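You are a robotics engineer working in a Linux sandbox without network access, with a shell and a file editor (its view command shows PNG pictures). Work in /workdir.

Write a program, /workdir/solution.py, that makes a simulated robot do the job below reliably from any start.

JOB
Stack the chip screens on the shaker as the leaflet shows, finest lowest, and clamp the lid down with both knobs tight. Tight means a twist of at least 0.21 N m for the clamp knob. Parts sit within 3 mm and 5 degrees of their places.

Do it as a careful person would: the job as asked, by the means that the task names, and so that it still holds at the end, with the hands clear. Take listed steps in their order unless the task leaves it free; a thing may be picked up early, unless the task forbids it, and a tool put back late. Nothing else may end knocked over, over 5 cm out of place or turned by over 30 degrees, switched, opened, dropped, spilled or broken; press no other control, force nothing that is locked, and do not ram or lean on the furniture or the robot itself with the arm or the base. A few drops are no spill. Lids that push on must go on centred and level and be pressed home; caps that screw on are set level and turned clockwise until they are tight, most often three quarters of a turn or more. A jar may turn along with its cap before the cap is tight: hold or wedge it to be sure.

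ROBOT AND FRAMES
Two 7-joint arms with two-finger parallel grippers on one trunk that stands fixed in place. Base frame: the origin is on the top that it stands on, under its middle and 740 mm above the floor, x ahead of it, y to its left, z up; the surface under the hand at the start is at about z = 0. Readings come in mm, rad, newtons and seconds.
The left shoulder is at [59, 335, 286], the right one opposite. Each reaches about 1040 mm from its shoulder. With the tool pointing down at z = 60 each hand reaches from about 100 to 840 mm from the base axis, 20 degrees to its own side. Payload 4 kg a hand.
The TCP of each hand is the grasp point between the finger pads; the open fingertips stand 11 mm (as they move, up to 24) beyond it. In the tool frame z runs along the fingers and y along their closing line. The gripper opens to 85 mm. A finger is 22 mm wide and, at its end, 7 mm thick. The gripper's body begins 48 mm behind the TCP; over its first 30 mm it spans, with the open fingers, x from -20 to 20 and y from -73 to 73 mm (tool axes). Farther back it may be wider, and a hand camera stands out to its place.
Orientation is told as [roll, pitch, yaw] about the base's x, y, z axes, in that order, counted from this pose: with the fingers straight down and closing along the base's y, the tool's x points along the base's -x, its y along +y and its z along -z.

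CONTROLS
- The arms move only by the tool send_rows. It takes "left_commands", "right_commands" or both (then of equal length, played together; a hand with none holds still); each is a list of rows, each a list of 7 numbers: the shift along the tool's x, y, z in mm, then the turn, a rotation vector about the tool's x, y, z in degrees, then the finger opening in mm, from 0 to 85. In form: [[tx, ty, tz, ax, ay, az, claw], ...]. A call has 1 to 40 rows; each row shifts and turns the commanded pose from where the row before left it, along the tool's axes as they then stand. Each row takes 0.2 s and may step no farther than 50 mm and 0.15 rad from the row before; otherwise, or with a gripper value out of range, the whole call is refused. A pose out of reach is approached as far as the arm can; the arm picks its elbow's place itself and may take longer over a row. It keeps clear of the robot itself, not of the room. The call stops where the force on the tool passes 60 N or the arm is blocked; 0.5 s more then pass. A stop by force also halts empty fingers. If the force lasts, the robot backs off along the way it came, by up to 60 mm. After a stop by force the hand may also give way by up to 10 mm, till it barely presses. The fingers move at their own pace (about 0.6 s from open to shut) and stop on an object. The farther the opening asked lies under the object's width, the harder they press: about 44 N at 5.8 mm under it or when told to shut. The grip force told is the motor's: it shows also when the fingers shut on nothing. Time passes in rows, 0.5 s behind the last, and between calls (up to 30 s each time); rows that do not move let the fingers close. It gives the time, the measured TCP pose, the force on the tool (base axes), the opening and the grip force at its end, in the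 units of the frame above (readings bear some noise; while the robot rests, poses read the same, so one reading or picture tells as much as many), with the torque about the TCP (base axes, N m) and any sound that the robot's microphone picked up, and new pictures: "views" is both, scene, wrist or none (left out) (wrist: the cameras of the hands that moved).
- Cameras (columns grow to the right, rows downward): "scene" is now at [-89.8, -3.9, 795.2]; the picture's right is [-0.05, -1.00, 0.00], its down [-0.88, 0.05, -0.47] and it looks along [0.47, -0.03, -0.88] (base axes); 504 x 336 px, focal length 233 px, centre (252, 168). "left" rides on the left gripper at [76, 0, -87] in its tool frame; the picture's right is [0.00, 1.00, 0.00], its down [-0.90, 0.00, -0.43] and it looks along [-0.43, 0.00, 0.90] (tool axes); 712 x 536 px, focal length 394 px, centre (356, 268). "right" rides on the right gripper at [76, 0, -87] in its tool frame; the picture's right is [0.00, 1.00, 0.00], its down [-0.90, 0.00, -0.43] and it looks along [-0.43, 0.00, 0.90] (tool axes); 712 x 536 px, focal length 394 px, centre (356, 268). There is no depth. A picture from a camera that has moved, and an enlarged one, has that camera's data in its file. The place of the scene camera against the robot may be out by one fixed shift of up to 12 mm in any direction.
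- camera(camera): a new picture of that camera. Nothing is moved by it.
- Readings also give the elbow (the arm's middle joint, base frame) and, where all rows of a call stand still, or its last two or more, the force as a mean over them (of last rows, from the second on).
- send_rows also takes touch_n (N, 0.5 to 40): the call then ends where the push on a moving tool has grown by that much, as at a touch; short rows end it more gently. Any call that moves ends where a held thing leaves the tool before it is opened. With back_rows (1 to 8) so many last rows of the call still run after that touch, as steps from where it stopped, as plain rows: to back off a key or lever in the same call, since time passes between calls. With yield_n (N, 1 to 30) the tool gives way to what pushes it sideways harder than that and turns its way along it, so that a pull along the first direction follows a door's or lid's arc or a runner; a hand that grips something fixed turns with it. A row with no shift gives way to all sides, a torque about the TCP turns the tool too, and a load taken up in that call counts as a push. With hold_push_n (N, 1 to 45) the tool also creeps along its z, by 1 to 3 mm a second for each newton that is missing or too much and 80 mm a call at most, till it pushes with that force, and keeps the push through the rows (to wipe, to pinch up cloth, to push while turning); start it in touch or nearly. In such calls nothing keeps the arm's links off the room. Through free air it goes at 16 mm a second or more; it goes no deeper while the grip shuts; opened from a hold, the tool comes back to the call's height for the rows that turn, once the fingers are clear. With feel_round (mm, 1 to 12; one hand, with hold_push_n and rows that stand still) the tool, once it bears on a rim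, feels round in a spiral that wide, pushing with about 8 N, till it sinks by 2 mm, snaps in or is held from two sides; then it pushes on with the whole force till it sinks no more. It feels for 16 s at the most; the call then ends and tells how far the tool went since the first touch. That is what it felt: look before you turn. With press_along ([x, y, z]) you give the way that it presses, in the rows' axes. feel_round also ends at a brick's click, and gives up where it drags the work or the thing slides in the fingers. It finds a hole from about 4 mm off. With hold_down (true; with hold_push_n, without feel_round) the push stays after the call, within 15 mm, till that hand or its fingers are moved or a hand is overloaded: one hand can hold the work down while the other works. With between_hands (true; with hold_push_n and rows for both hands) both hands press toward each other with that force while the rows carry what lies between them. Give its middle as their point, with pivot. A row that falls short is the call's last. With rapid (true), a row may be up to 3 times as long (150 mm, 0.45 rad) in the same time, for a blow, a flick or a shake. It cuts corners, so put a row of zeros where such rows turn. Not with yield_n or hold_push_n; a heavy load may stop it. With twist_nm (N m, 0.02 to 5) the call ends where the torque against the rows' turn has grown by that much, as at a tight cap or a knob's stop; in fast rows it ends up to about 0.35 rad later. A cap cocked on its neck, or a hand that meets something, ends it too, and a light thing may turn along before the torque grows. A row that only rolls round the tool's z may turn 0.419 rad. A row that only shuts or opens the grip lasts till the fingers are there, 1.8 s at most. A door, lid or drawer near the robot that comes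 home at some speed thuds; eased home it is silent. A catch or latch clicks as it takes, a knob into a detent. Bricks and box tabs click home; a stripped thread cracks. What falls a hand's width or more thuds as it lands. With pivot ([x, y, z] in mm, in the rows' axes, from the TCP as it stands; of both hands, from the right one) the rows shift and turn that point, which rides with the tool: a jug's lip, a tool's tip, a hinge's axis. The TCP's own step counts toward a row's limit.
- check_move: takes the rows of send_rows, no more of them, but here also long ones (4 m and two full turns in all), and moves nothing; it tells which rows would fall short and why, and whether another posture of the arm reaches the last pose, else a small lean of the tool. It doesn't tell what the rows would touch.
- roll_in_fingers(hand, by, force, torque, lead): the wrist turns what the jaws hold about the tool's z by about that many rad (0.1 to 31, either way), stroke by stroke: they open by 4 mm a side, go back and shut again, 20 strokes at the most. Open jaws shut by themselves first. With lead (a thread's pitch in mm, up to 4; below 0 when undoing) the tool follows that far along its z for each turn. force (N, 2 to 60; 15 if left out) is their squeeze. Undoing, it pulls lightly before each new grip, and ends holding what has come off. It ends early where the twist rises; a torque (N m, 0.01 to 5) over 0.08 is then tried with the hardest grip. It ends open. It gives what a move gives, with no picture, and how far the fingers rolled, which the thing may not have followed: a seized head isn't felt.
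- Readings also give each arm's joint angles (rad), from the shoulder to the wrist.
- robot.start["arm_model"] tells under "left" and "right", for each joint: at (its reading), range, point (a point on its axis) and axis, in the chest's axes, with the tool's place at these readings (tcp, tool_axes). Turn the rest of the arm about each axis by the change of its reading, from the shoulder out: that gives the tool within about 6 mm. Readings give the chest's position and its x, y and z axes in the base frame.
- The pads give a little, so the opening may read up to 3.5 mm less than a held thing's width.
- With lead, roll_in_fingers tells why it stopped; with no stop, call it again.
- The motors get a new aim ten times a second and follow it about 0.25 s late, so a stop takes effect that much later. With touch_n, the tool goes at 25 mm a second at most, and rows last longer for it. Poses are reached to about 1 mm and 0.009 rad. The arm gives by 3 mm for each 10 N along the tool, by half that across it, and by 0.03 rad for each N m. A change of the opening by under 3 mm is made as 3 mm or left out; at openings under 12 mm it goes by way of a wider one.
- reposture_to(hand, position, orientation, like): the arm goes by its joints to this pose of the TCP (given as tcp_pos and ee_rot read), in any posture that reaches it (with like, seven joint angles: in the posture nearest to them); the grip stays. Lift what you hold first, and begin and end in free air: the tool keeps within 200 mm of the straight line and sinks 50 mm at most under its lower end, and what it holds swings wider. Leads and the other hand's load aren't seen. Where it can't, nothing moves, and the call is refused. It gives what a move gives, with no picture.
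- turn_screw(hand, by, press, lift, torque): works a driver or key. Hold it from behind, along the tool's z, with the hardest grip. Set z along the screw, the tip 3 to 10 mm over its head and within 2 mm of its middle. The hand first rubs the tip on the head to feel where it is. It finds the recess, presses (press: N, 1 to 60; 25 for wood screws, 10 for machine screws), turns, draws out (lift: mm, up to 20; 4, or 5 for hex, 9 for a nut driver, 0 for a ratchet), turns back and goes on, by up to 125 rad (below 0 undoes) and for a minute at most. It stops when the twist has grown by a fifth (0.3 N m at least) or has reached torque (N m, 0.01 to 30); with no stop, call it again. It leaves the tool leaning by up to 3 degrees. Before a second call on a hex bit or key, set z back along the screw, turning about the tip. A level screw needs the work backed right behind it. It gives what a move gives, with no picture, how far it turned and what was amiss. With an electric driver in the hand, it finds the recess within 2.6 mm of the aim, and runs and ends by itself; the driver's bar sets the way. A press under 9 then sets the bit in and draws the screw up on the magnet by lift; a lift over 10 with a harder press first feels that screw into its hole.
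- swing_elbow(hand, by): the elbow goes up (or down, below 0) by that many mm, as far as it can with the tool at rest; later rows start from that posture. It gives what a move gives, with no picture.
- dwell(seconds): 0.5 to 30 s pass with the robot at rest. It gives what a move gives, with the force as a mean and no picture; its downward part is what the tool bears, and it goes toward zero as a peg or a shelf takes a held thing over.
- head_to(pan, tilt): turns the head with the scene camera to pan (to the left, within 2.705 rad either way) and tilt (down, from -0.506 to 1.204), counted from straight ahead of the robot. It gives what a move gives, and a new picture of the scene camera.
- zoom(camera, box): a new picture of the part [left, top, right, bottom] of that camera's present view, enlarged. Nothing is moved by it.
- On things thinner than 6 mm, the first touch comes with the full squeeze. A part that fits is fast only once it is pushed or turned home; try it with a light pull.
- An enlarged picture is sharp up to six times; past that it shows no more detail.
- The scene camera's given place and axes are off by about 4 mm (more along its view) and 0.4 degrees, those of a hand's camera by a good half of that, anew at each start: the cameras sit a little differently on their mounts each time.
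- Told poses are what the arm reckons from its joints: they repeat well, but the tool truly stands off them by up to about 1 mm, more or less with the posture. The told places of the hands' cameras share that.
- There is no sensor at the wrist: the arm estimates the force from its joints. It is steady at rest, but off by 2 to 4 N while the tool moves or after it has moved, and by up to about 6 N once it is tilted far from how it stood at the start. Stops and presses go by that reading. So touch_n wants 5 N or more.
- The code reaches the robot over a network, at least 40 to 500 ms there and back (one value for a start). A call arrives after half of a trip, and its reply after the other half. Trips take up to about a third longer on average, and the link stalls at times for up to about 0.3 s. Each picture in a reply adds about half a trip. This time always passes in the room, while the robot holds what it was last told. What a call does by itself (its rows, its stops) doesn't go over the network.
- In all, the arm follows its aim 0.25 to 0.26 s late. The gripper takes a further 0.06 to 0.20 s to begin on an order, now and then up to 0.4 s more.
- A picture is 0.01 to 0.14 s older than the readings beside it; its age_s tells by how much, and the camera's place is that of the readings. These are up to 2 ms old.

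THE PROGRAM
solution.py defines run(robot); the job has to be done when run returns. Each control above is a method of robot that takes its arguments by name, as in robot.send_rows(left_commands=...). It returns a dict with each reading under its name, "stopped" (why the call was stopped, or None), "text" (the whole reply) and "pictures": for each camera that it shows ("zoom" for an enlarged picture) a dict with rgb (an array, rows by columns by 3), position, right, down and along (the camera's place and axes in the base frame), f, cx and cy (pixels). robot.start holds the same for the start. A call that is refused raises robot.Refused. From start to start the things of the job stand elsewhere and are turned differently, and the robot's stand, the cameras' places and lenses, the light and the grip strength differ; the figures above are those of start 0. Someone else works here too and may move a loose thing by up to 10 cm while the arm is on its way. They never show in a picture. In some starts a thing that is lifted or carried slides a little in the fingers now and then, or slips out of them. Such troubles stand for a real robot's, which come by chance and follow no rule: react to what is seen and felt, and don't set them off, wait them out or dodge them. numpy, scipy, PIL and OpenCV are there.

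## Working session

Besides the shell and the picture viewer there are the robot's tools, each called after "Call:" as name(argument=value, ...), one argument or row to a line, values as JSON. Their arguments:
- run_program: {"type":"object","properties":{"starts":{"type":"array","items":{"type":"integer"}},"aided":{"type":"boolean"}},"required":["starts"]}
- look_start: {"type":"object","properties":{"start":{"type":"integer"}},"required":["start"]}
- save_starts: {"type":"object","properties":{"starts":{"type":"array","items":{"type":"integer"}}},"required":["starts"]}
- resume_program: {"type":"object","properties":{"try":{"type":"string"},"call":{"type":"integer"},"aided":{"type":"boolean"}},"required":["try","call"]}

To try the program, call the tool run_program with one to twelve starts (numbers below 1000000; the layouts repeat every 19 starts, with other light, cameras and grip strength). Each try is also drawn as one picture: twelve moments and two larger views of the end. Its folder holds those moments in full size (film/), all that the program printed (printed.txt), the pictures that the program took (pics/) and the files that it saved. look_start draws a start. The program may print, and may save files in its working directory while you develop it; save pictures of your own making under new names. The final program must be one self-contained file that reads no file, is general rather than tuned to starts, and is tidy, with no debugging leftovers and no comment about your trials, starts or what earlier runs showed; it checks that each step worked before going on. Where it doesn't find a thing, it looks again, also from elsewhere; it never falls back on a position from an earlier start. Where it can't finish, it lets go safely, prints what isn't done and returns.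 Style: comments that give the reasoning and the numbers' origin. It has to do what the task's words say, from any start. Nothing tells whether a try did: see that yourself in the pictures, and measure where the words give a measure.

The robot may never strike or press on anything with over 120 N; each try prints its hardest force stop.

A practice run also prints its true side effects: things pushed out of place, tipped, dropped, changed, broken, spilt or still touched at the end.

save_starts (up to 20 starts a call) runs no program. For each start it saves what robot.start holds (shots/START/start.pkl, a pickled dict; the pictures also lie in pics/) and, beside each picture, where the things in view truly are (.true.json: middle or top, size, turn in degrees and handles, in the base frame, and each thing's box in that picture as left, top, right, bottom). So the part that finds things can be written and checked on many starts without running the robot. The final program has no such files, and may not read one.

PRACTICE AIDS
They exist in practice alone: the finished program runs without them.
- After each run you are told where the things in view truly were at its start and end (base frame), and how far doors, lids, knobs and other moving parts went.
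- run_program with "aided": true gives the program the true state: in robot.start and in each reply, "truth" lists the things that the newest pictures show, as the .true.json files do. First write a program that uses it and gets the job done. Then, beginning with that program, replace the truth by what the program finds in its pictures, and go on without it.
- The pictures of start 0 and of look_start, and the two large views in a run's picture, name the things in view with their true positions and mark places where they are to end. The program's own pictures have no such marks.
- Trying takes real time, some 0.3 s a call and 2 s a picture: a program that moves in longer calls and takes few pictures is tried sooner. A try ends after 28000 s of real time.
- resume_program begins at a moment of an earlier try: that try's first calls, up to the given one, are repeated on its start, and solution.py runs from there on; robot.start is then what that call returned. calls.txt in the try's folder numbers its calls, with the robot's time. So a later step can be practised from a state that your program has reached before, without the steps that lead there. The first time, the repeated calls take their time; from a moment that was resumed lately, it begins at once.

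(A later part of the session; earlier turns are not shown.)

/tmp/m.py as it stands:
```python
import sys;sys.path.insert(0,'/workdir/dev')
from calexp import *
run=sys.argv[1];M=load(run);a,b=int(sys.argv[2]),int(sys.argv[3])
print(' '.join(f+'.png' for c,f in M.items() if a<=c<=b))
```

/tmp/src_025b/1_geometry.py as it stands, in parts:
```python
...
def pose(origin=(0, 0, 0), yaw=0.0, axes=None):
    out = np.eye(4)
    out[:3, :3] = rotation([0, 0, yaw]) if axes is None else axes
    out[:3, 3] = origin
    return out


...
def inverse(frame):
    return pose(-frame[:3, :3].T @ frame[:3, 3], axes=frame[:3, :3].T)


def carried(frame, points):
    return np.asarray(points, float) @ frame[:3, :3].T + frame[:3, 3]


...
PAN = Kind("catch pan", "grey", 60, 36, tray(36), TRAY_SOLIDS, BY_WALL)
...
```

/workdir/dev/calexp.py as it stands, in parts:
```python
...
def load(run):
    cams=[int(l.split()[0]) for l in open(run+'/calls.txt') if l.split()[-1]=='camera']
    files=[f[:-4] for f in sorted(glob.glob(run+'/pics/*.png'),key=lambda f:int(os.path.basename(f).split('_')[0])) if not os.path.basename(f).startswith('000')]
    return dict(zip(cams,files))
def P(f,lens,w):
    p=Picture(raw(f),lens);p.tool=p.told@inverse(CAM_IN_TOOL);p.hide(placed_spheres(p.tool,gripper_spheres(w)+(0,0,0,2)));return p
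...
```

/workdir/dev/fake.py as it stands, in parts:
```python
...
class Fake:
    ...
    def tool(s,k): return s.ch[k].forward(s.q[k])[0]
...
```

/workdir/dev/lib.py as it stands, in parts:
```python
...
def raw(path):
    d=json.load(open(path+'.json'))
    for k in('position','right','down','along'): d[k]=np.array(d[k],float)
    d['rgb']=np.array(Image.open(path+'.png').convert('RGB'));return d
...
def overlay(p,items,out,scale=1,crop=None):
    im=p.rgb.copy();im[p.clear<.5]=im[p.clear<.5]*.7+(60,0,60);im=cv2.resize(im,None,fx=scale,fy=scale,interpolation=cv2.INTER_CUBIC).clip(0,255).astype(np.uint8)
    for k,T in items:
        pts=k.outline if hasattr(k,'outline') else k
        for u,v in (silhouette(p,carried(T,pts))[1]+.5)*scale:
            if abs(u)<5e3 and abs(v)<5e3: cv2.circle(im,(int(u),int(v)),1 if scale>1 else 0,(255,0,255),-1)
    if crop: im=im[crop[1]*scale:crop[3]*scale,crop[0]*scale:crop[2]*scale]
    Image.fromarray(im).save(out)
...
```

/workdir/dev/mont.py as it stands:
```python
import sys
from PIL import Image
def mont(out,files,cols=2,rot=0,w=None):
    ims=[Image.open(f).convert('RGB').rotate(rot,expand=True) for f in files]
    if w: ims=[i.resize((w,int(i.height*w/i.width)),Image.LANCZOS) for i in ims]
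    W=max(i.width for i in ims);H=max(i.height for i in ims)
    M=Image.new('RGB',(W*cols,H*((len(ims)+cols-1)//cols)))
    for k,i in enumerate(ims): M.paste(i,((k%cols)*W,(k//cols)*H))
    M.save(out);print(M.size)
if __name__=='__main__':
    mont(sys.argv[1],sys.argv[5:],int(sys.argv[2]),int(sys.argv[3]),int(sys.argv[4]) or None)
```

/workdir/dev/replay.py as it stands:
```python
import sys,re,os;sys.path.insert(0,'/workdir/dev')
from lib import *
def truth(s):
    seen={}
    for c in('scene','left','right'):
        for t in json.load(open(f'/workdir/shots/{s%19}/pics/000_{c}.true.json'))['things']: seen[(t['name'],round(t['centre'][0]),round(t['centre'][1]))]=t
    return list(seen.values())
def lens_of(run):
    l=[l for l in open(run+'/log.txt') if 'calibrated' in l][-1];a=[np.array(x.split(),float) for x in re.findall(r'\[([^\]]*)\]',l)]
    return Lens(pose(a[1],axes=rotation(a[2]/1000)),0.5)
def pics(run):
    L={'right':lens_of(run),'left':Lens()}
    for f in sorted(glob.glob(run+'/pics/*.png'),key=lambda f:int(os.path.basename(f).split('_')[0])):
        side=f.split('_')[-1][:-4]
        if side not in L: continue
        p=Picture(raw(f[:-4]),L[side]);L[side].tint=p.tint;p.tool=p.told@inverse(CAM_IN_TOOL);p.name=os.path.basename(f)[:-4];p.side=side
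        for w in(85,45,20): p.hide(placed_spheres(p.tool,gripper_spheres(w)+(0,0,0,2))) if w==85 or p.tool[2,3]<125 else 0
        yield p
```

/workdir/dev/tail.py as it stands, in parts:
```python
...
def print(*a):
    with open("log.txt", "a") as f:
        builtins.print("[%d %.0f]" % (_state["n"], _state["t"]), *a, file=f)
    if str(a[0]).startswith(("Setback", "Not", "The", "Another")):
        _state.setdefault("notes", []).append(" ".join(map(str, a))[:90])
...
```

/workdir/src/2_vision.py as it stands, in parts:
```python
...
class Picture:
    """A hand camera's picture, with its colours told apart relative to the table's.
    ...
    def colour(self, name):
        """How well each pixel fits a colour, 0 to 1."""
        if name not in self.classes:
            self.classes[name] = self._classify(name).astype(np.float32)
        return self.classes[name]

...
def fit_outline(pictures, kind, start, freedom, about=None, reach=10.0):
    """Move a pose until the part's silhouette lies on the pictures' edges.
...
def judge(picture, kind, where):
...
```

Call:
run_program(
  starts=[123,124,125,126,127,128,129,130,131,132],
)

```text
start 123: the program ran to its end; ended at 1665 s after 921 calls; force stops 0; side effects: none; picture: runs/026_start123/film.png
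truly, at the start (base frame, mm): catch pan middle [411.0, 499.0, 18.0], turned 45.0 degrees; blue screen middle [248.0, -304.0, 18.0], turned -87.0 degrees; green screen middle [526.0, 296.0, 18.0], turned -74.0 degrees; yellow screen middle [393.0, -289.0, 18.0], turned -88.0 degrees; red screen middle [224.0, 384.0, 18.0], turned 35.0 degrees; screen lid middle [395.0, -139.0, 15.0], turned 174.0 degrees; clamp bar middle [222.0, -99.0, 6.0], turned 98.0 degrees; nylon washer middle [271.0, 40.0, 3.0], turned -59.0 degrees; nylon washer middle [491.0, 164.0, 3.0], turned 78.0 degrees; clamp knob middle [234.0, 179.0, 10.0], turned 92.0 degrees; clamp knob middle [72.0, -231.0, 10.0], turned -126.0 degrees; leaflet middle [584.0, -135.0, 133.0], turned -90.0 degrees
truly, at the end (base frame, mm): catch pan middle [364.0, 65.0, 58.0], turned 105.0 degrees; blue screen middle [364.0, 65.0, 86.0], turned -90.0 degrees; green screen middle [365.0, 65.0, 114.0], turned -90.0 degrees; yellow screen middle [365.0, 65.0, 142.0], turned -91.0 degrees; red screen middle [366.0, 65.0, 170.0], turned -89.0 degrees; screen lid middle [366.0, 65.0, 195.0], turned 174.0 degrees; clamp bar middle [365.0, 64.0, 216.0], turned 90.0 degrees; clamp knob middle [365.0, -17.0, 237.0], turned 6.0 degrees; clamp knob middle [365.0, 147.0, 238.0], turned 167.0 degrees
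F 38.2 cpu 108 mem 268; 1 notes: The knobs withstand a twist of about 0.40 N m.

start 124: the program ran to its end; ended at 1687 s after 951 calls; force stops 0; side effects: none; picture: runs/026_start124/film.png
truly, at the start (base frame, mm): catch pan middle [497.0, 253.0, 18.0], turned 36.0 degrees; blue screen middle [177.0, -435.0, 18.0], turned 6.0 degrees; green screen middle [323.0, 154.0, 18.0], turned -97.0 degrees; yellow screen middle [387.0, -489.0, 18.0], turned -106.0 degrees; red screen middle [173.0, 163.0, 18.0], turned 4.0 degrees; screen lid middle [345.0, -318.0, 15.0], turned -95.0 degrees; clamp bar middle [118.0, -88.0, 6.0], turned 97.0 degrees; nylon washer middle [568.0, 77.0, 3.0], turned 121.0 degrees; nylon washer middle [418.0, 66.0, 3.0], turned 4.0 degrees; clamp knob middle [267.0, -89.0, 10.0], turned -160.0 degrees; clamp knob middle [200.0, -247.0, 10.0], turned 30.0 degrees
truly, at the end (base frame, mm): catch pan middle [416.0, -85.0, 58.0], turned 36.0 degrees; blue screen middle [415.0, -85.0, 86.0], turned -90.0 degrees; green screen middle [415.0, -84.0, 114.0], turned -90.0 degrees; yellow screen middle [416.0, -83.0, 142.0], turned -90.0 degrees; red screen middle [416.0, -84.0, 170.0], turned -91.0 degrees; screen lid middle [417.0, -85.0, 195.0], turned -94.0 degrees; clamp bar middle [415.0, -84.0, 216.0], turned 90.0 degrees; nylon washer middle [415.0, -167.0, 224.0], turned 6.0 degrees; clamp knob middle [415.0, -167.0, 237.0], turned 64.0 degrees; clamp knob middle [415.0, -3.0, 238.0], turned -72.0 degrees
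F 34.9 cpu 92 mem 272; 2 notes: Setback: the red screen is not where it was | The knobs withstand a twist of about 0.41 N m.

start 125: the program ran to its end; ended at 2316 s after 1234 calls; force stops 0; side effects: none; picture: runs/026_start125/film.png
truly, at the start (base frame, mm): catch pan middle [532.0, 253.0, 18.0], turned -129.0 degrees; blue screen middle [288.0, -531.0, 18.0], turned 103.0 degrees; green screen middle [341.0, 149.0, 18.0], turned -99.0 degrees; yellow screen middle [441.0, -413.0, 18.0], turned -89.0 degrees; red screen middle [176.0, 212.0, 18.0], turned 8.0 degrees; screen lid middle [389.0, -271.0, 15.0], turned 88.0 degrees; clamp bar middle [231.0, -323.0, 6.0], turned -95.0 degrees; nylon washer middle [489.0, 130.0, 3.0], turned 99.0 degrees; nylon washer middle [539.0, 16.0, 3.0], turned 63.0 degrees; clamp knob middle [189.0, 100.0, 10.0], turned 87.0 degrees; clamp knob middle [417.0, -574.0, 10.0], turned 86.0 degrees; leaflet middle [634.0, -285.0, 133.0], turned -90.0 degrees
truly, at the end (base frame, mm): catch pan middle [416.0, -85.0, 58.0], turned -132.0 degrees; blue screen middle [415.0, -86.0, 86.0], turned -90.0 degrees; green screen middle [415.0, -85.0, 114.0], turned -90.0 degrees; yellow screen middle [415.0, -86.0, 142.0], turned -90.0 degrees; red screen middle [415.0, -85.0, 170.0], turned -90.0 degrees; screen lid middle [414.0, -84.0, 195.0], turned 88.0 degrees; clamp bar middle [416.0, -86.0, 216.0], turned -90.0 degrees; nylon washer middle [415.0, -167.0, 225.0], turned -114.0 degrees; clamp knob middle [415.0, -167.0, 238.0], turned -3.0 degrees; clamp knob middle [415.0, -3.0, 238.0], turned -41.0 degrees
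F 30.0 cpu 225 mem 276; 10 notes: Setback: the catch pan is not where it was | Setback: the clamp bar has moved too far in the fingers | Setback: no hand can take the clamp bar | The knobs withstand a twist of about 0.45 N m.

start 126: the program ran to its end; ended at 2039 s after 1006 calls; force stops 0; side effects: none; picture: runs/026_start126/film.png
truly, at the start (base frame, mm): catch pan middle [476.0, 168.0, 18.0], turned -163.0 degrees; blue screen middle [288.0, -466.0, 18.0], turned 108.0 degrees; green screen middle [194.0, 50.0, 18.0], turned 169.0 degrees; yellow screen middle [456.0, -446.0, 18.0], turned -86.0 degrees; red screen middle [394.0, 397.0, 18.0], turned -41.0 degrees; screen lid middle [425.0, -282.0, 15.0], turned 171.0 degrees; clamp bar middle [186.0, -134.0, 6.0], turned 26.0 degrees; nylon washer middle [563.0, -29.0, 3.0], turned 153.0 degrees; nylon washer middle [284.0, 153.0, 3.0], turned 167.0 degrees; clamp knob middle [201.0, -224.0, 10.0], turned 81.0 degrees; clamp knob middle [245.0, -297.0, 10.0], turned 81.0 degrees; leaflet middle [634.0, -285.0, 133.0], turned -90.0 degrees
truly, at the end (base frame, mm): catch pan middle [414.0, -86.0, 58.0], turned -132.0 degrees; blue screen middle [414.0, -86.0, 86.0], turned -90.0 degrees; green screen middle [415.0, -85.0, 114.0], turned -90.0 degrees; yellow screen middle [415.0, -85.0, 142.0], turned -90.0 degrees; red screen middle [415.0, -85.0, 170.0], turned -90.0 degrees; screen lid middle [415.0, -84.0, 195.0], turned 170.0 degrees; clamp bar middle [415.0, -86.0, 216.0], turned 90.0 degrees; nylon washer middle [414.0, -167.0, 225.0], turned -37.0 degrees; clamp knob middle [415.0, -3.0, 237.0], turned -131.0 degrees; clamp knob middle [415.0, -167.0,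 238.0], turned 60.0 degrees
F 32.6 cpu 98 mem 272; 1 notes: The knobs withstand a twist of about 0.39 N m.

start 127: the program ran to its end; ended at 1996 s after 1127 calls; force stops 0; side effects: none; picture: runs/026_start127/film.png
truly, at the start (base frame, mm): catch pan middle [244.0, 239.0, 18.0], turned -172.0 degrees; blue screen middle [133.0, -582.0, 18.0], turned -63.0 degrees; green screen middle [320.0, 10.0, 18.0], turned -90.0 degrees; yellow screen middle [351.0, -583.0, 18.0], turned -53.0 degrees; red screen middle [156.0, 43.0, 18.0], turned 174.0 degrees; screen lid middle [419.0, -403.0, 15.0], turned 116.0 degrees; clamp bar middle [205.0, -311.0, 6.0], turned 118.0 degrees; nylon washer middle [223.0, -81.0, 3.0], turned 73.0 degrees; nylon washer middle [430.0, -3.0, 3.0], turned 50.0 degrees; clamp knob middle [262.0, -147.0, 10.0], turned 84.0 degrees; clamp knob middle [163.0, -106.0, 10.0], turned 92.0 degrees; leaflet middle [630.0, -407.0, 133.0], turned -90.0 degrees
truly, at the end (base frame, mm): catch pan middle [416.0, -185.0, 58.0], turned -171.0 degrees; blue screen middle [415.0, -185.0, 86.0], turned -90.0 degrees; green screen middle [416.0, -185.0, 114.0], turned -90.0 degrees; yellow screen middle [416.0, -185.0, 142.0], turned -91.0 degrees; red screen middle [416.0, -185.0, 170.0], turned -90.0 degrees; screen lid middle [416.0, -186.0, 195.0], turned 116.0 degrees; clamp bar middle [416.0, -184.0, 216.0], turned 90.0 degrees; nylon washer middle [415.0, -267.0, 224.0], turned 50.0 degrees; clamp knob middle [415.0, -267.0, 237.0], turned -65.0 degrees; clamp knob middle [415.0, -103.0, 238.0], turned 77.0 degrees
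F 42.7 cpu 109 mem 263; 2 notes: Setback: reposture_to was refused: it found no way there; nothing moved | The knobs withstand a twist of about 0.39 N m.

start 128: the program ran to its end; ended at 1998 s after 1107 calls; force stops 0; side effects: none; picture: runs/026_start128/film.png
truly, at the start (base frame, mm): catch pan middle [369.0, 482.0, 18.0], turned -105.0 degrees; blue screen middle [242.0, -408.0, 18.0], turned 141.0 degrees; green screen middle [363.0, 282.0, 18.0], turned -108.0 degrees; yellow screen middle [419.0, -294.0, 18.0], turned 3.0 degrees; red screen middle [198.0, 378.0, 18.0], turned -177.0 degrees; screen lid middle [358.0, -119.0, 15.0], turned -84.0 degrees; clamp bar middle [181.0, 84.0, 6.0], turned 23.0 degrees; nylon washer middle [580.0, 369.0, 3.0], turned -44.0 degrees; nylon washer middle [248.0, 264.0, 3.0], turned -59.0 degrees; clamp knob middle [210.0, -44.0, 10.0], turned 9.0 degrees; clamp knob middle [223.0, -137.0, 10.0], turned -41.0 degrees; leaflet middle [634.0, -135.0, 133.0], turned -90.0 degrees
truly, at the end (base frame, mm): catch pan middle [416.0, 65.0, 58.0], turned -101.0 degrees; blue screen middle [416.0, 64.0, 86.0], turned -90.0 degrees; green screen middle [416.0, 65.0, 114.0], turned -90.0 degrees; yellow screen middle [416.0, 66.0, 142.0], turned -90.0 degrees; red screen middle [416.0, 65.0, 170.0], turned -90.0 degrees; screen lid middle [416.0, 65.0, 195.0], turned -84.0 degrees; clamp bar middle [415.0, 64.0, 216.0], turned 90.0 degrees; clamp knob middle [415.0, -17.0, 237.0], turned -138.0 degrees; clamp knob middle [415.0, 147.0, 238.0], turned -118.0 degrees
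F 37.6 cpu 95 mem 248; 2 notes: Setback: the yellow screen is not where it was | The knobs withstand a twist of about 0.38 N m.

start 129: the program ran to its end; ended at 1568 s after 768 calls; force stops 0; side effects: none; picture: runs/026_start129/film.png
truly, at the start (base frame, mm): catch pan middle [508.0, 206.0, 18.0], turned 85.0 degrees; blue screen middle [143.0, -451.0, 18.0], turned -4.0 degrees; green screen middle [313.0, 160.0, 18.0], turned -102.0 degrees; yellow screen middle [389.0, -551.0, 18.0], turned 17.0 degrees; red screen middle [266.0, 334.0, 18.0], turned -33.0 degrees; screen lid middle [394.0, -304.0, 15.0], turned 87.0 degrees; clamp bar middle [164.0, -42.0, 6.0], turned 42.0 degrees; nylon washer middle [283.0, 56.0, 3.0], turned 15.0 degrees; nylon washer middle [81.0, 135.0, 3.0], turned 28.0 degrees; clamp knob middle [263.0, -306.0, 10.0], turned -66.0 degrees; clamp knob middle [196.0, -321.0, 10.0], turned -163.0 degrees; leaflet middle [580.0, -274.0, 133.0], turned -91.0 degrees
truly, at the end (base frame, mm): catch pan middle [366.0, -85.0, 58.0], turned 86.0 degrees; blue screen middle [366.0, -84.0, 86.0], turned -90.0 degrees; green screen middle [365.0, -85.0, 114.0], turned -90.0 degrees; yellow screen middle [364.0, -84.0, 142.0], turned -90.0 degrees; red screen middle [364.0, -85.0, 170.0], turned -91.0 degrees; screen lid middle [365.0, -85.0, 195.0], turned 86.0 degrees; clamp bar middle [364.0, -85.0, 216.0], turned 90.0 degrees; nylon washer middle [364.0, -167.0, 225.0], turned -16.0 degrees; clamp knob middle [365.0, -167.0, 238.0], turned -60.0 degrees; clamp knob middle [365.0, -3.0, 237.0], turned -58.0 degrees
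F 28.4 cpu 118 mem 262; 3 notes: Setback: the fingers met something at the blue screen | Setback: the washer has moved too far in the fingers | The knobs withstand a twist of about 0.41 N m.

start 130: the program ran to its end; ended at 1662 s after 940 calls; force stops 0; side effects: none; picture: runs/026_start130/film.png
truly, at the start (base frame, mm): catch pan middle [573.0, 74.0, 18.0], turned 176.0 degrees; blue screen middle [121.0, -462.0, 18.0], turned -5.0 degrees; green screen middle [284.0, -94.0, 18.0], turned 11.0 degrees; yellow screen middle [396.0, -693.0, 18.0], turned 157.0 degrees; red screen middle [165.0, 137.0, 18.0], turned 21.0 degrees; screen lid middle [379.0, -479.0, 15.0], turned -90.0 degrees; clamp bar middle [201.0, -281.0, 6.0], turned 113.0 degrees; nylon washer middle [425.0, -123.0, 3.0], turned -175.0 degrees; nylon washer middle [91.0, -164.0, 3.0], turned -116.0 degrees; clamp knob middle [285.0, -488.0, 10.0], turned 1.0 degrees; leaflet middle [601.0, -408.0, 133.0], turned -94.0 degrees
truly, at the end (base frame, mm): catch pan middle [415.0, -284.0, 58.0], turned 175.0 degrees; blue screen middle [415.0, -284.0, 86.0], turned -90.0 degrees; green screen middle [415.0, -285.0, 114.0], turned -90.0 degrees; yellow screen middle [416.0, -286.0, 142.0], turned -90.0 degrees; red screen middle [416.0, -285.0, 170.0], turned -90.0 degrees; screen lid middle [416.0, -284.0, 195.0], turned -90.0 degrees; clamp bar middle [415.0, -286.0, 216.0], turned 91.0 degrees; nylon washer middle [415.0, -203.0, 225.0], turned -114.0 degrees; clamp knob middle [415.0, -367.0, 237.0], turned -150.0 degrees; clamp knob middle [415.0, -203.0, 238.0], turned -145.0 degrees
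F 42.8 cpu 144 mem 229; 1 notes: The knobs withstand a twist of about 0.42 N m.

start 131: the program ran to its end; ended at 1686 s after 970 calls; force stops 0; side effects: none; picture: runs/026_start131/film.png
truly, at the start (base frame, mm): catch pan middle [387.0, -45.0, 18.0], turned -6.0 degrees; blue screen middle [121.0, -661.0, 18.0], turned -175.0 degrees; green screen middle [336.0, -192.0, 18.0], turned -94.0 degrees; yellow screen middle [279.0, -644.0, 18.0], turned 109.0 degrees; red screen middle [114.0, -116.0, 18.0], turned 170.0 degrees; screen lid middle [451.0, -581.0, 15.0], turned 94.0 degrees; clamp bar middle [207.0, -382.0, 6.0], turned 129.0 degrees; nylon washer middle [623.0, -320.0, 3.0], turned 159.0 degrees; nylon washer middle [554.0, -320.0, 3.0], turned 4.0 degrees; clamp knob middle [310.0, -502.0, 10.0], turned 90.0 degrees; clamp knob middle [172.0, -522.0, 10.0], turned -115.0 degrees
truly, at the end (base frame, mm): catch pan middle [415.0, -385.0, 58.0], turned -7.0 degrees; blue screen middle [415.0, -386.0, 86.0], turned -90.0 degrees; green screen middle [415.0, -385.0, 114.0], turned -90.0 degrees; yellow screen middle [415.0, -385.0, 142.0], turned -90.0 degrees; red screen middle [415.0, -386.0, 170.0], turned -90.0 degrees; screen lid middle [416.0, -385.0, 195.0], turned 93.0 degrees; clamp bar middle [415.0, -385.0, 216.0], turned 90.0 degrees; nylon washer middle [416.0, -303.0, 225.0], turned 157.0 degrees; nylon washer middle [416.0, -467.0, 224.0], turned 97.0 degrees; clamp knob middle [415.0, -467.0, 237.0], turned -53.0 degrees; clamp knob middle [415.0, -303.0, 238.0], turned -120.0 degrees
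F 28.8 cpu 135 mem 247; 3 notes: Setback: the washer is not where it was | Setback: the washer has moved too far in the fingers | The knobs withstand a twist of about 0.39 N m.

start 132: the program ran to its end; ended at 1693 s after 963 calls; force stops 0; side effects: none; picture: runs/026_start132/film.png
truly, at the start (base frame, mm): catch pan middle [483.0, 346.0, 18.0], turned -39.0 degrees; blue screen middle [229.0, -474.0, 18.0], turned -73.0 degrees; green screen middle [358.0, 154.0, 18.0], turned -107.0 degrees; yellow screen middle [438.0, -466.0, 18.0], turned -86.0 degrees; red screen middle [130.0, 172.0, 18.0], turned -11.0 degrees; screen lid middle [301.0, -296.0, 15.0], turned 94.0 degrees; clamp bar middle [555.0, 102.0, 6.0], turned -152.0 degrees; nylon washer middle [549.0, -66.0, 3.0], turned -25.0 degrees; nylon washer middle [319.0, -104.0, 3.0], turned 37.0 degrees; clamp knob middle [228.0, -81.0, 10.0], turned 108.0 degrees; clamp knob middle [177.0, -313.0, 10.0], turned 179.0 degrees
truly, at the end (base frame, mm): catch pan middle [415.0, -85.0, 58.0], turned -43.0 degrees; blue screen middle [415.0, -85.0, 86.0], turned -90.0 degrees; green screen middle [416.0, -85.0, 114.0], turned -90.0 degrees; yellow screen middle [416.0, -85.0, 142.0], turned -91.0 degrees; red screen middle [416.0, -84.0, 170.0], turned -89.0 degrees; screen lid middle [415.0, -84.0, 195.0], turned 94.0 degrees; clamp bar middle [416.0, -85.0, 216.0], turned -90.0 degrees; nylon washer middle [415.0, -167.0, 225.0], turned 31.0 degrees; clamp knob middle [415.0, -167.0, 237.0], turned 15.0 degrees; clamp knob middle [415.0, -3.0, 237.0], turned 164.0 degrees
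F 43.9 cpu 102 mem 270; 1 notes: The knobs withstand a twist of about 0.42 N m.
```

```bash
cd /workdir; grep -n "" runs/026_start125/log.txt | sed -n '/inspect lid/,/inspect clamp bar/p' | cut -c1-210
```

```text
42:[281 478]    inspect lid [-0.7  0.3  0.7] [0.  0.1 0. ] s0.97 v0.90 e0.14
43:[281 478]    relay clamp bar left 0.15 [ 232. -323.] [ 390. -340.]
44:[295 500]    grip clamp bar l 26.0  | [ 1.5 -0.1  0.5] [-0.  -0.   0.1] s0.85 v0.51 e0.24 | [ 1.5 -0.1  0.6] [-0.   0.   0.1] s0.86 v0.50 e0.24
45:[298 502]    grip clamp bar l 26.0  | [ 1.9 -0.2  0.3] [-0.   0.   0.2] s0.86 v0.48 e0.18 | [ 1.9 -0.2  0.3] [-0.   0.   0.1] s0.87 v0.50 e0.16
46:[303 510]    set down clamp bar [0 0] 0.4 [ 0.4 -1.1] [ 0.  -1.2  2.7]
47:[306 514] fit clamp bar [ 390.4 -340.6] -6  tool yaw -96 -90
48:[320 539]    grip clamp bar r 26.0  | [0.8 0.5 2.6] [-0.  -0.  -0.1] s0.86 v0.56 e0.19 | [0.8 0.5 2.4] [ 0.  -0.2 -0.1] s0.86 v0.55 e0.18
49:[327 548]    grip clamp bar r 26.0  | [0.6 0.6 0.4] [-0. -0.  0.] s0.74 v0.50 e0.20 | [0.6 0.6 0.2] [-0.1 -0.3  0.1] s0.78 v0.51 e0.20
50:[332 557]    set down clamp bar [0 0] 12.2 [ 0.9 -0.2] [-0.4 -0.9  1.1]
51:[334 558]    grip clamp bar r 26.0  | [-0.6  1.   0.5] [-0.  -0.1  0. ] s0.83 v0.55 e0.16 | [-0.6  1.1  0.5] [ 0.  -0.2 -0. ] s0.83 v0.55 e0.16
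52:[339 564]    set down clamp bar [0 0] 10.4 [-0.5 -0.4] [ 0.1 -1.2 -0.2]
53:[341 566]    grip clamp bar r 26.0  | [-0.7  0.9 -1.1] [ 0.   0.  -0.1] s0.82 v0.52 e0.18 | [-0.4  0.8  0.4] [-0.   1.4 -0.1] s0.82 v0.52 e0.19
54:[345 571]    set down clamp bar [1. 0.] 9.2 [-0.2 -0.1] [ 1.1 -0.8 -2.8]
55:[347 572]    grip clamp bar r 26.0  | [ 0.5  0.8 -2.6] [ 0.   0.1 -0. ] s0.81 v0.50 e0.24 | [1.  0.6 0.1] [0.2 3.  0. ] s0.78 v0.54 e0.14
56:[347 572] Setback: the clamp bar has moved too far in the fingers
57:[361 617]    located clamp bar [3.508e+02 2.005e+02 2.000e-01] tilt 4.0 yaw 0 3
58:[371 667]    located clamp bar [356.6 233.6  11.8] tilt 43.2 yaw 0 3
59:[371 667] Setback: no hand can take the clamp bar
60:[378 688]    located clamp bar [351.6 200.4   0. ] tilt 0.0 yaw 0 3
61:[388 740]    located clamp bar [347.8 200.5  14.9] tilt 68.8 yaw 0 3
62:[388 740] Setback: no hand can take the clamp bar
63:[397 778]    located clamp bar [3.504e+02 2.005e+02 2.000e-01] tilt 5.3 yaw 0 3
64:[404 806]    located clamp bar [356.5 232.4  12.1] tilt 43.5 yaw 0 3
65:[404 806] Setback: no hand can take the clamp bar
66:[411 829]    located clamp bar [346.5 200.1  11. ] tilt 40.1 yaw 0 3
67:[417 847]    located clamp bar [351.8 200.5   0. ] tilt 0.0 yaw 0 3
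68:[417 847] fit clamp bar [351.8 200.5] 0  tool yaw -90 -90
69:[430 866]    grip clamp bar r 26.0  | [0.3 0.5 2.3] [-0.  -0.  -0.1] s0.86 v0.56 e0.20 | [0.2 0.5 1.7] [ 0.  -0.7 -0.1] s0.87 v0.55 e0.19
70:[437 876]    grip clamp bar r 26.0  | [0.2 0.4 0.7] [ 0.  -0.1 -0. ] s0.76 v0.52 e0.18 | [0.1 0.4 0.5] [ 0.1 -0.2 -0. ] s0.77 v0.54 e0.18
71:[442 885]    set down clamp bar [0 0] 11.9 [-0.2 -0.2] [ 0.2 -0.1 -1.1]
72:[444 886]    grip clamp bar r 26.0  | [0.4 0.2 0.4] [ 0.  -0.1 -0. ] s0.78 v0.52 e0.17 | [-1.   0.2  0.2] [ 0.1 -0.3 -0. ] s0.84 v0.56 e0.17
73:[449 894]    set down clamp bar [0 0] -0.2 [ 0.6 -0.1] [-0.5 -0.8  2.4]
74:[452 897]    inspect clamp bar [ 1.2 -1.2 -1.5] [-0.6  0.  -0.1] s0.84 v1.00 e0.20
```

```bash
cd /workdir; for s in 127 129 131; do echo "=== $s"; grep -n -B5 -A4 "Setback: \(repos\|the fingers\|the washer has\)" runs/026_start$s/log.txt | cut -c1-210; done
```

```text
=== 127
9-[66 165]    grip blue screen r 4.0  | [ 0.1 -0.2  0.4] [ 0.   0.  -0.6] s0.83 v0.43 e0.11 | [ 0.1 -0.3  0.6] [ 0.1  0.  -0.5] s0.83 v0.43 e0.11
10-[72 177]    grip blue screen r 4.0  | [ 0.1 -0.2  0.5] [0.  0.  1.9] s0.92 v0.42 e0.14 | [ 0.1 -0.3  0.5] [0.2 0.2 1.8] s0.93 v0.43 e0.13
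11-[77 185]    set down blue screen [0 0] 0.5 [-0.   0.5] [ 0.1 -1.6 -1.1]
12-[80 189]    inspect blue screen [-0.1  0.4  0.3] [ 0.1 -0.1 -0.1] s0.99 v0.90 e0.13
13-[84 200] fit green screen [320.1   9.3] 0 [ 1. -4.  0.  0.] tool yaw -90 -90
14:[85 212] Setback: reposture_to was refused: it found no way there; nothing moved
15-[85 212] fit green screen [320.1   9.3] 0 [ 1. -4.  0.  0.] tool yaw -60 -60
16-[98 230]    grip green screen r 4.0  | [-1.6 -0.6 -0.9] [-0.   0.   0.2] s0.80 v0.42 e0.04 | [-1.5 -0.7 -1. ] [0.  0.1 0. ] s0.81 v0.42 e0.04
17-[105 240]    grip green screen r 4.0  | [-1.6 -0.8 -0.3] [-0.   0.   1.6] s0.96 v0.42 e0.09 | [-1.5 -0.8 -0.4] [0.  0.2 1.5] s0.96 v0.42 e0.10
18-[110 248]    set down green screen [0 0] 0.3 [0.3 0.2] [ 0.  -0.9 -0.9]
=== 129
14-[65 107]    set down catch pan [0.5 0.9] 5.9 [-2.  -0.7] [-2.4 -0.2  3.2]
15-[67 108]    grip catch pan r 3.4  | [ 0.1 -1.4 -3.9] [-0.   0.1  1.3] s0.91 v0.38 e0.16 | [ 0.1 -0.1 -2.6] [-1.6  0.1  1. ] s0.91 v0.38 e0.10
16-[72 115]    set down catch pan [-0.5 -0.9] 4.1 [-0.2  0.4] [-1.6  1.   2.6]
17-[75 118]    inspect catch pan [ 0.4 -0.3  0.9] [ 0. -0.  0.] s0.98 v0.90 e0.10
18-[79 134]    relay blue screen right 0.3 [ 143. -451.] [ 250. -660.]
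19:[89 153] Setback: the fingers met something at the blue screen
20-[96 166]    located blue screen [ 174.  -501.6    0. ] tilt 0.0 yaw -3 3
21-[102 182]    located blue screen [ 173.9 -501.9    0. ] tilt 0.0 yaw -3 3
22-[104 185] fit blue screen [ 174.2 -501.5] 87 [1. 0. 0. 0.] tool yaw 12 -75
23-[117 207]    grip blue screen r 4.2  | [-0.1 -0.6 -0.3] [ 0.  -0.  -0.1] s0.93 v0.39 e0.04 | [-0.1 -0.6 -0.3] [ 0.  -0.  -0.1] s0.93 v0.39 e0.04
--
55-[299 498]    set down washer [0 0] 0.5 [ 0.1 -0.5] [-0.1  0.4  2.6]
56-[302 501]    inspect washer [ 0.6 -0.6 -0. ] [-0.   0.1  0. ] s1.00 v1.00 e0.13
57-[302 501] fit washer [ 79.5 135.3] 0  tool yaw -90 -90
58-[313 515]    grip washer r 22.8  | [ 0.   0.1 -0.5] [-0.  -0.   0.1] s1.00 v0.52 e0.04 | [-0.2  0.1 -0.2] [ 0.  -0.6  0. ] s1.00 v0.52 e0.03
59-[320 524]    grip washer r 22.4  | [-0.1  0.1 -1.1] [ 0.  -0.   0.1] s1.00 v0.52 e0.04 | [-0.2  0.1 -0.9] [ 0.  -0.4  0.1] s1.00 v0.53 e0.03
60:[320 524] Setback: the washer has moved too far in the fingers
61-[334 571]    located washer [311.4 100.4   0. ] tilt 0.0 yaw 0 3
62-[340 587]    located washer [311.3 100.1   0. ] tilt 0.0 yaw 0 3
63-[340 587] fit washer [311.3 100.1] 0  tool yaw -90 -90
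64-[353 604]    grip washer r 22.4  | [ 0.4 -0.2 -1.1] [ 0. -0. -0.] s1.00 v0.53 e0.03 | [ 0.4 -0.2 -1.1] [ 0.  -0.1 -0. ] s1.00 v0.53 e0.03
=== 131
44-[262 449] fit washer [ 553.6 -318.4] 0  tool yaw 90 90
45-[269 475] Setback: the washer is not where it was
46-[272 479] fit washer [ 610.6 -272.3] 0  tool yaw -60 60
47-[286 510]    grip washer r 22.4  | [ 0.6  0.3 -0.3] [ 0. -0.  0.] s0.92 v0.52 e0.03 | [-0.1  0.4  0.8] [ 0.  -1.8 -0. ] s0.95 v0.52 e0.03
48-[294 525]    grip washer r 22.4  | [-0.2  0.9 -0.9] [ 0. -0.  0.] s0.97 v0.52 e0.10 | [-1.2  0.8  0.4] [ 0.  -3.   0.1] s1.00 v0.52 e0.14
49:[294 525] Setback: the washer has moved too far in the fingers
50-[306 558]    located washer [ 409.2 -557.8    0. ] tilt 0.0 yaw 0 3
51-[312 568]    located washer [ 409.1 -557.8    0. ] tilt 0.0 yaw 0 3
52-[312 568] fit washer [ 409.1 -557.8] 0  tool yaw 120 90
53-[325 582]    grip washer r 23.5  | [0.4 0.9 0. ] [-0. -0.  0.] s1.00 v0.55 e0.04 | [0.1 0.9 0.4] [-0.1 -0.9  0. ] s1.00 v0.55 e0.03
```

```bash
cd /workdir; sed -n 1,17p runs/026_start129/log.txt | cut -c1-200; grep -h "set down" runs/026_start*/log.txt | sed 's/.*set down //' | awk '{printf "%s | ", $0} END {print ""}' | sed 's/\] \[[^]]*\] |/] |/g; s/ \[[^]]*\] |/ |/g' | tr '|' '\n' | sed 's/^ *//' | sort -s -k1,1 | awk '{printf "%s; ", $0}' | sed 's/ screen//g; s/\[0 0\] //g; s/clamp //g; s/catch //g' | fold -w 220; python dev/mont.py /tmp/m.png 3 0 460 $(python /tmp/m.py runs/026_start125 354 371)
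```

```text
[13 39] calibrated [-0.42  1.4  -0.28] [ 0.7 -0.7  0.4] 1.0 [365.22 -84.65] -0.0004 0.23 6
[13 39] found [('shaker', 365.0, -85.0), ('leaflet', 488.0, -273.0), ('catch pan', 507.0, 204.0), ('blue screen', 147.0, -450.0), ('green screen', 313.0, 160.0), ('yellow screen', 389.0, -546.0), ('re
[13 39] fit catch pan [506.7 204.5] 0  tool yaw -90 -90
[26 58]    grip catch pan r 3.4  | [ 0.4 -0.2 -0.6] [-0.   0.   0.5] s0.97 v0.40 e0.06 | [ 0.4 -0.2 -0.7] [0.  0.1 0.5] s0.97 v0.40 e0.06
[33 71]    grip catch pan r 3.4  | [ 0.3 -1.9 -5.6] [-0.   0.   0.8] s0.89 v0.37 e0.18 | [ 0.7 -2.3 -9.3] [-1.   0.4  0.6] s0.95 v0.35 e0.25
[38 78]    set down catch pan [0 0] 5.6 [-1.  -0.2] [0.  1.4 0.8]
[40 79]    grip catch pan r 3.4  | [ 0.2 -1.9 -4.8] [-0.   0.   0.9] s0.92 v0.37 e0.18 | [-0.2 -0.2 -2.7] [-1.9 -0.4  0.9] s0.92 v0.37 e0.08
[45 86]    set down catch pan [0 0] 6.3 [-1.2 -0.1] [-0.7 -1.2 -0.2]
[47 87]    grip catch pan r 3.4  | [ 0.3 -2.  -4.3] [-0.   0.   0.9] s0.91 v0.38 e0.14 | [ 0.1 -0.5 -2.6] [-1.8 -0.1  1. ] s0.92 v0.38 e0.11
[51 92]    set down catch pan [1. 0.] 6.3 [-0.7 -0.1] [-1.6 -0.8  6.8]
[53 94]    grip catch pan r 3.4  | [ 0.3 -2.5 -6.4] [-0.  0.  1.] s0.92 v0.36 e0.21 | [-0.1 -0.8 -4.3] [-2.  -0.4  1.1] s0.93 v0.36 e0.11
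[58 100]    set down catch pan [-1.  0.] 6.4 [-0.8 -0.6] [-1.9  0.7  2.1]
[60 101]    grip catch pan r 3.4  | [ 0.4 -1.9 -4.3] [-0.   0.   1.2] s0.91 v0.38 e0.16 | [ 0.1 -0.4 -2.5] [-1.7 -0.3  0.8] s0.91 v0.37 e0.09
[65 107]    set down catch pan [0.5 0.9] 5.9 [-2.  -0.7] [-2.4 -0.2  3.2]
[67 108]    grip catch pan r 3.4  | [ 0.1 -1.4 -3.9] [-0.   0.1  1.3] s0.91 v0.38 e0.16 | [ 0.1 -0.1 -2.6] [-1.6  0.1  1. ] s0.91 v0.38 e0.10
[72 115]    set down catch pan [-0.5 -0.9] 4.1 [-0.2  0.4] [-1.6  1.   2.6]
[75 118]    inspect catch pan [ 0.4 -0.3  0.9] [ 0. -0.  0.] s0.98 v0.90 e0.10
; blue -0.3 ; blue 0.7 ; blue 1.6 ; blue -0.9 ; blue 0.3 ; blue 0.8 ; blue 0.5 ; blue 0.8 ; blue 0.5 ; blue -0.3 ; blue 0.3 ; blue 0.1 ; blue -0.2 ; blue -0.3 ; blue -0.2 ; blue 1.0 ; pan 0.3 ; pan 0.8 ; pan 0.4 ; pan -0
.1 ; pan 0.8 ; pan 0.3 ; pan 2.1 ; pan 0.0 ; pan 3.8 ; pan 5.6 ; pan 6.3 ; pan [1. 0.] 6.3 ; pan [-1.  0.] 6.4 ; pan [0.5 0.9] 5.9 ; pan [-0.5 -0.9] 4.1 ; pan -0.7 ; pan 0.3 ; pan -0.2 ; pan 0.3 ; bar -0.6 ; bar 0.6 ; ba
r 11.9 ; bar -0.9 ; bar 0.4 ; bar 12.2 ; bar 10.4 ; bar [1. 0.] 9.2 ; bar 11.9 ; bar -0.2 ; bar 0.1 ; bar 12.6 ; bar -0.2 ; bar -0.4 ; bar 10.6 ; bar 3.2 ; bar 12.2 ; bar -0.2 ; bar -0.6 ; bar 0.5 ; bar -1.2 ; bar 0.8 ; 
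bar 12.7 ; bar -0.1 ; bar -0.0 ; green 1.6 ; green -0.2 ; green 0.4 ; green 0.6 ; green 0.1 ; green 0.3 ; green 0.1 ; green 0.5 ; green -0.4 ; green 0.9 ; green -0.0 ; knob 6.2 ; knob 0.2 ; knob 6.1 ; knob 16.6 ; knob 16
.8 ; knob [1. 0.] 17.0 ; knob [-1.  0.] 5.9 ; knob 0.6 ; knob 17.1 ; knob 5.9 ; knob 6.1 ; knob 6.3 ; knob 0.3 ; knob 5.3 ; knob 0.1 ; knob 16.9 ; knob 7.2 ; knob 15.0 ; knob 15.3 ; knob [1. 0.] 16.0 ; knob [-1.  0.] 4.8
 ; knob -0.5 ; knob 14.8 ; knob 16.0 ; knob [1. 0.] 15.9 ; knob [-1.  0.] 4.5 ; knob 15.4 ; knob 5.2 ; knob 0.1 ; knob 5.0 ; knob -0.2 ; knob 6.5 ; knob -0.2 ; knob 9.3 ; knob 15.5 ; knob 5.8 ; knob -1.4 ; knob 5.4 ; kno
b 6.0 ; knob -1.1 ; knob 5.2 ; knob 5.6 ; knob 0.0 ; knob 15.2 ; knob 15.7 ; knob [1. 0.] 17.1 ; knob [-1.  0.] 6.0 ; lid 0.6 ; lid 0.1 ; lid 0.5 ; lid 0.3 ; lid -0.6 ; lid 0.6 ; lid 0.3 ; lid -0.3 ; lid 0.7 ; lid 0.5 ; 
lid 0.2 ; red -0.6 ; red 0.4 ; red 0.3 ; red 0.2 ; red 0.5 ; red -0.2 ; red -0.5 ; red -0.6 ; red 0.1 ; red -0.0 ; red 0.5 ; washer 0.9 ; washer 1.0 ; washer 1.1 ; washer 0.9 ; washer 23.6 ; washer 0.6 ; washer 23.6 ; wa
sher 0.9 ; washer 0.5 ; washer 0.9 ; washer 0.7 ; washer 0.9 ; washer -0.4 ; washer 23.2 ; washer -0.9 ; washer -0.1 ; washer 0.5 ; washer -0.6 ; washer 0.5 ; washer 1.1 ; washer 0.6 ; washer -0.1 ; washer 0.6 ; washer 0
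.7 ; washer 0.3 ; washer 0.7 ; washer 0.6 ; washer 0.6 ; washer 0.7 ; washer 0.8 ; yellow -0.7 ; yellow -0.4 ; yellow 0.2 ; yellow 0.3 ; yellow -0.9 ; yellow 0.2 ; yellow -0.2 ; yellow -0.4 ; yellow -0.5 ; yellow 0.3 ; (1380, 692)
```

View /tmp/m.png

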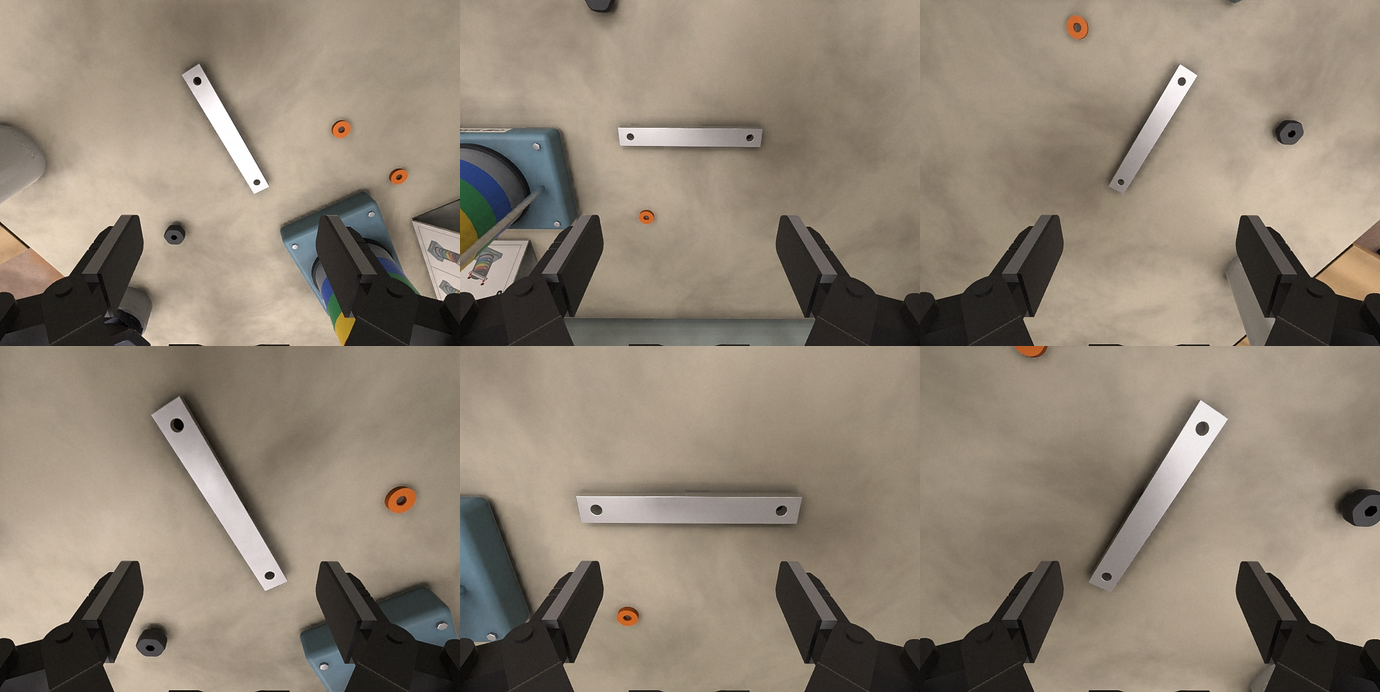

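```bash
cd /workdir; cat > /tmp/v.py <<'EOF'
import sys;sys.path.insert(0,'/workdir/dev')
from calexp import *
from replay import lens_of
run='runs/026_start129';M=load(run);L=lens_of(run);L.tint=Picture(raw(M[min(M)]),L).tint
p=P(M[33],L,3.4);tool=p.tool;pads=tool@pose((0,0,17))
for off in(-58.2,58.2):
    nom=pose(carried(tool,(0,off,40)),0);f=fit_outline([p],PAN,nom,(6,3,6,.003,.003,.05),pads,5);print(off,carried(inverse(tool),f.pose[:3,3]),f.support,judge(p,PAN,nom))
    if f.support>.7: overlay(p,[(PAN,f.pose)],'/tmp/a.png');overlay(p,[(PAN,nom)],'/tmp/b.png')
Image.fromarray((p.colour('grey')*255).astype(np.uint8)).convert('RGB').save('/tmp/c.png')
EOF
python /tmp/v.py | cut -c1-120 | grep -v '^ '; python dev/mont.py /tmp/m.png 3 0 600 /tmp/a.png /tmp/b.png /tmp/c.png
```

```text
-58.2 [  7.56 -61.42  37.05] 0.07526881720430108 Fit(pose=array([[  1.  ,   0.  ,   0.  , 248.91],
58.2 [ 0.63 57.9  38.9 ] 0.875 Fit(pose=array([[  1.  ,   0.  ,   0.  , 365.3 ],
(1800, 451)
```

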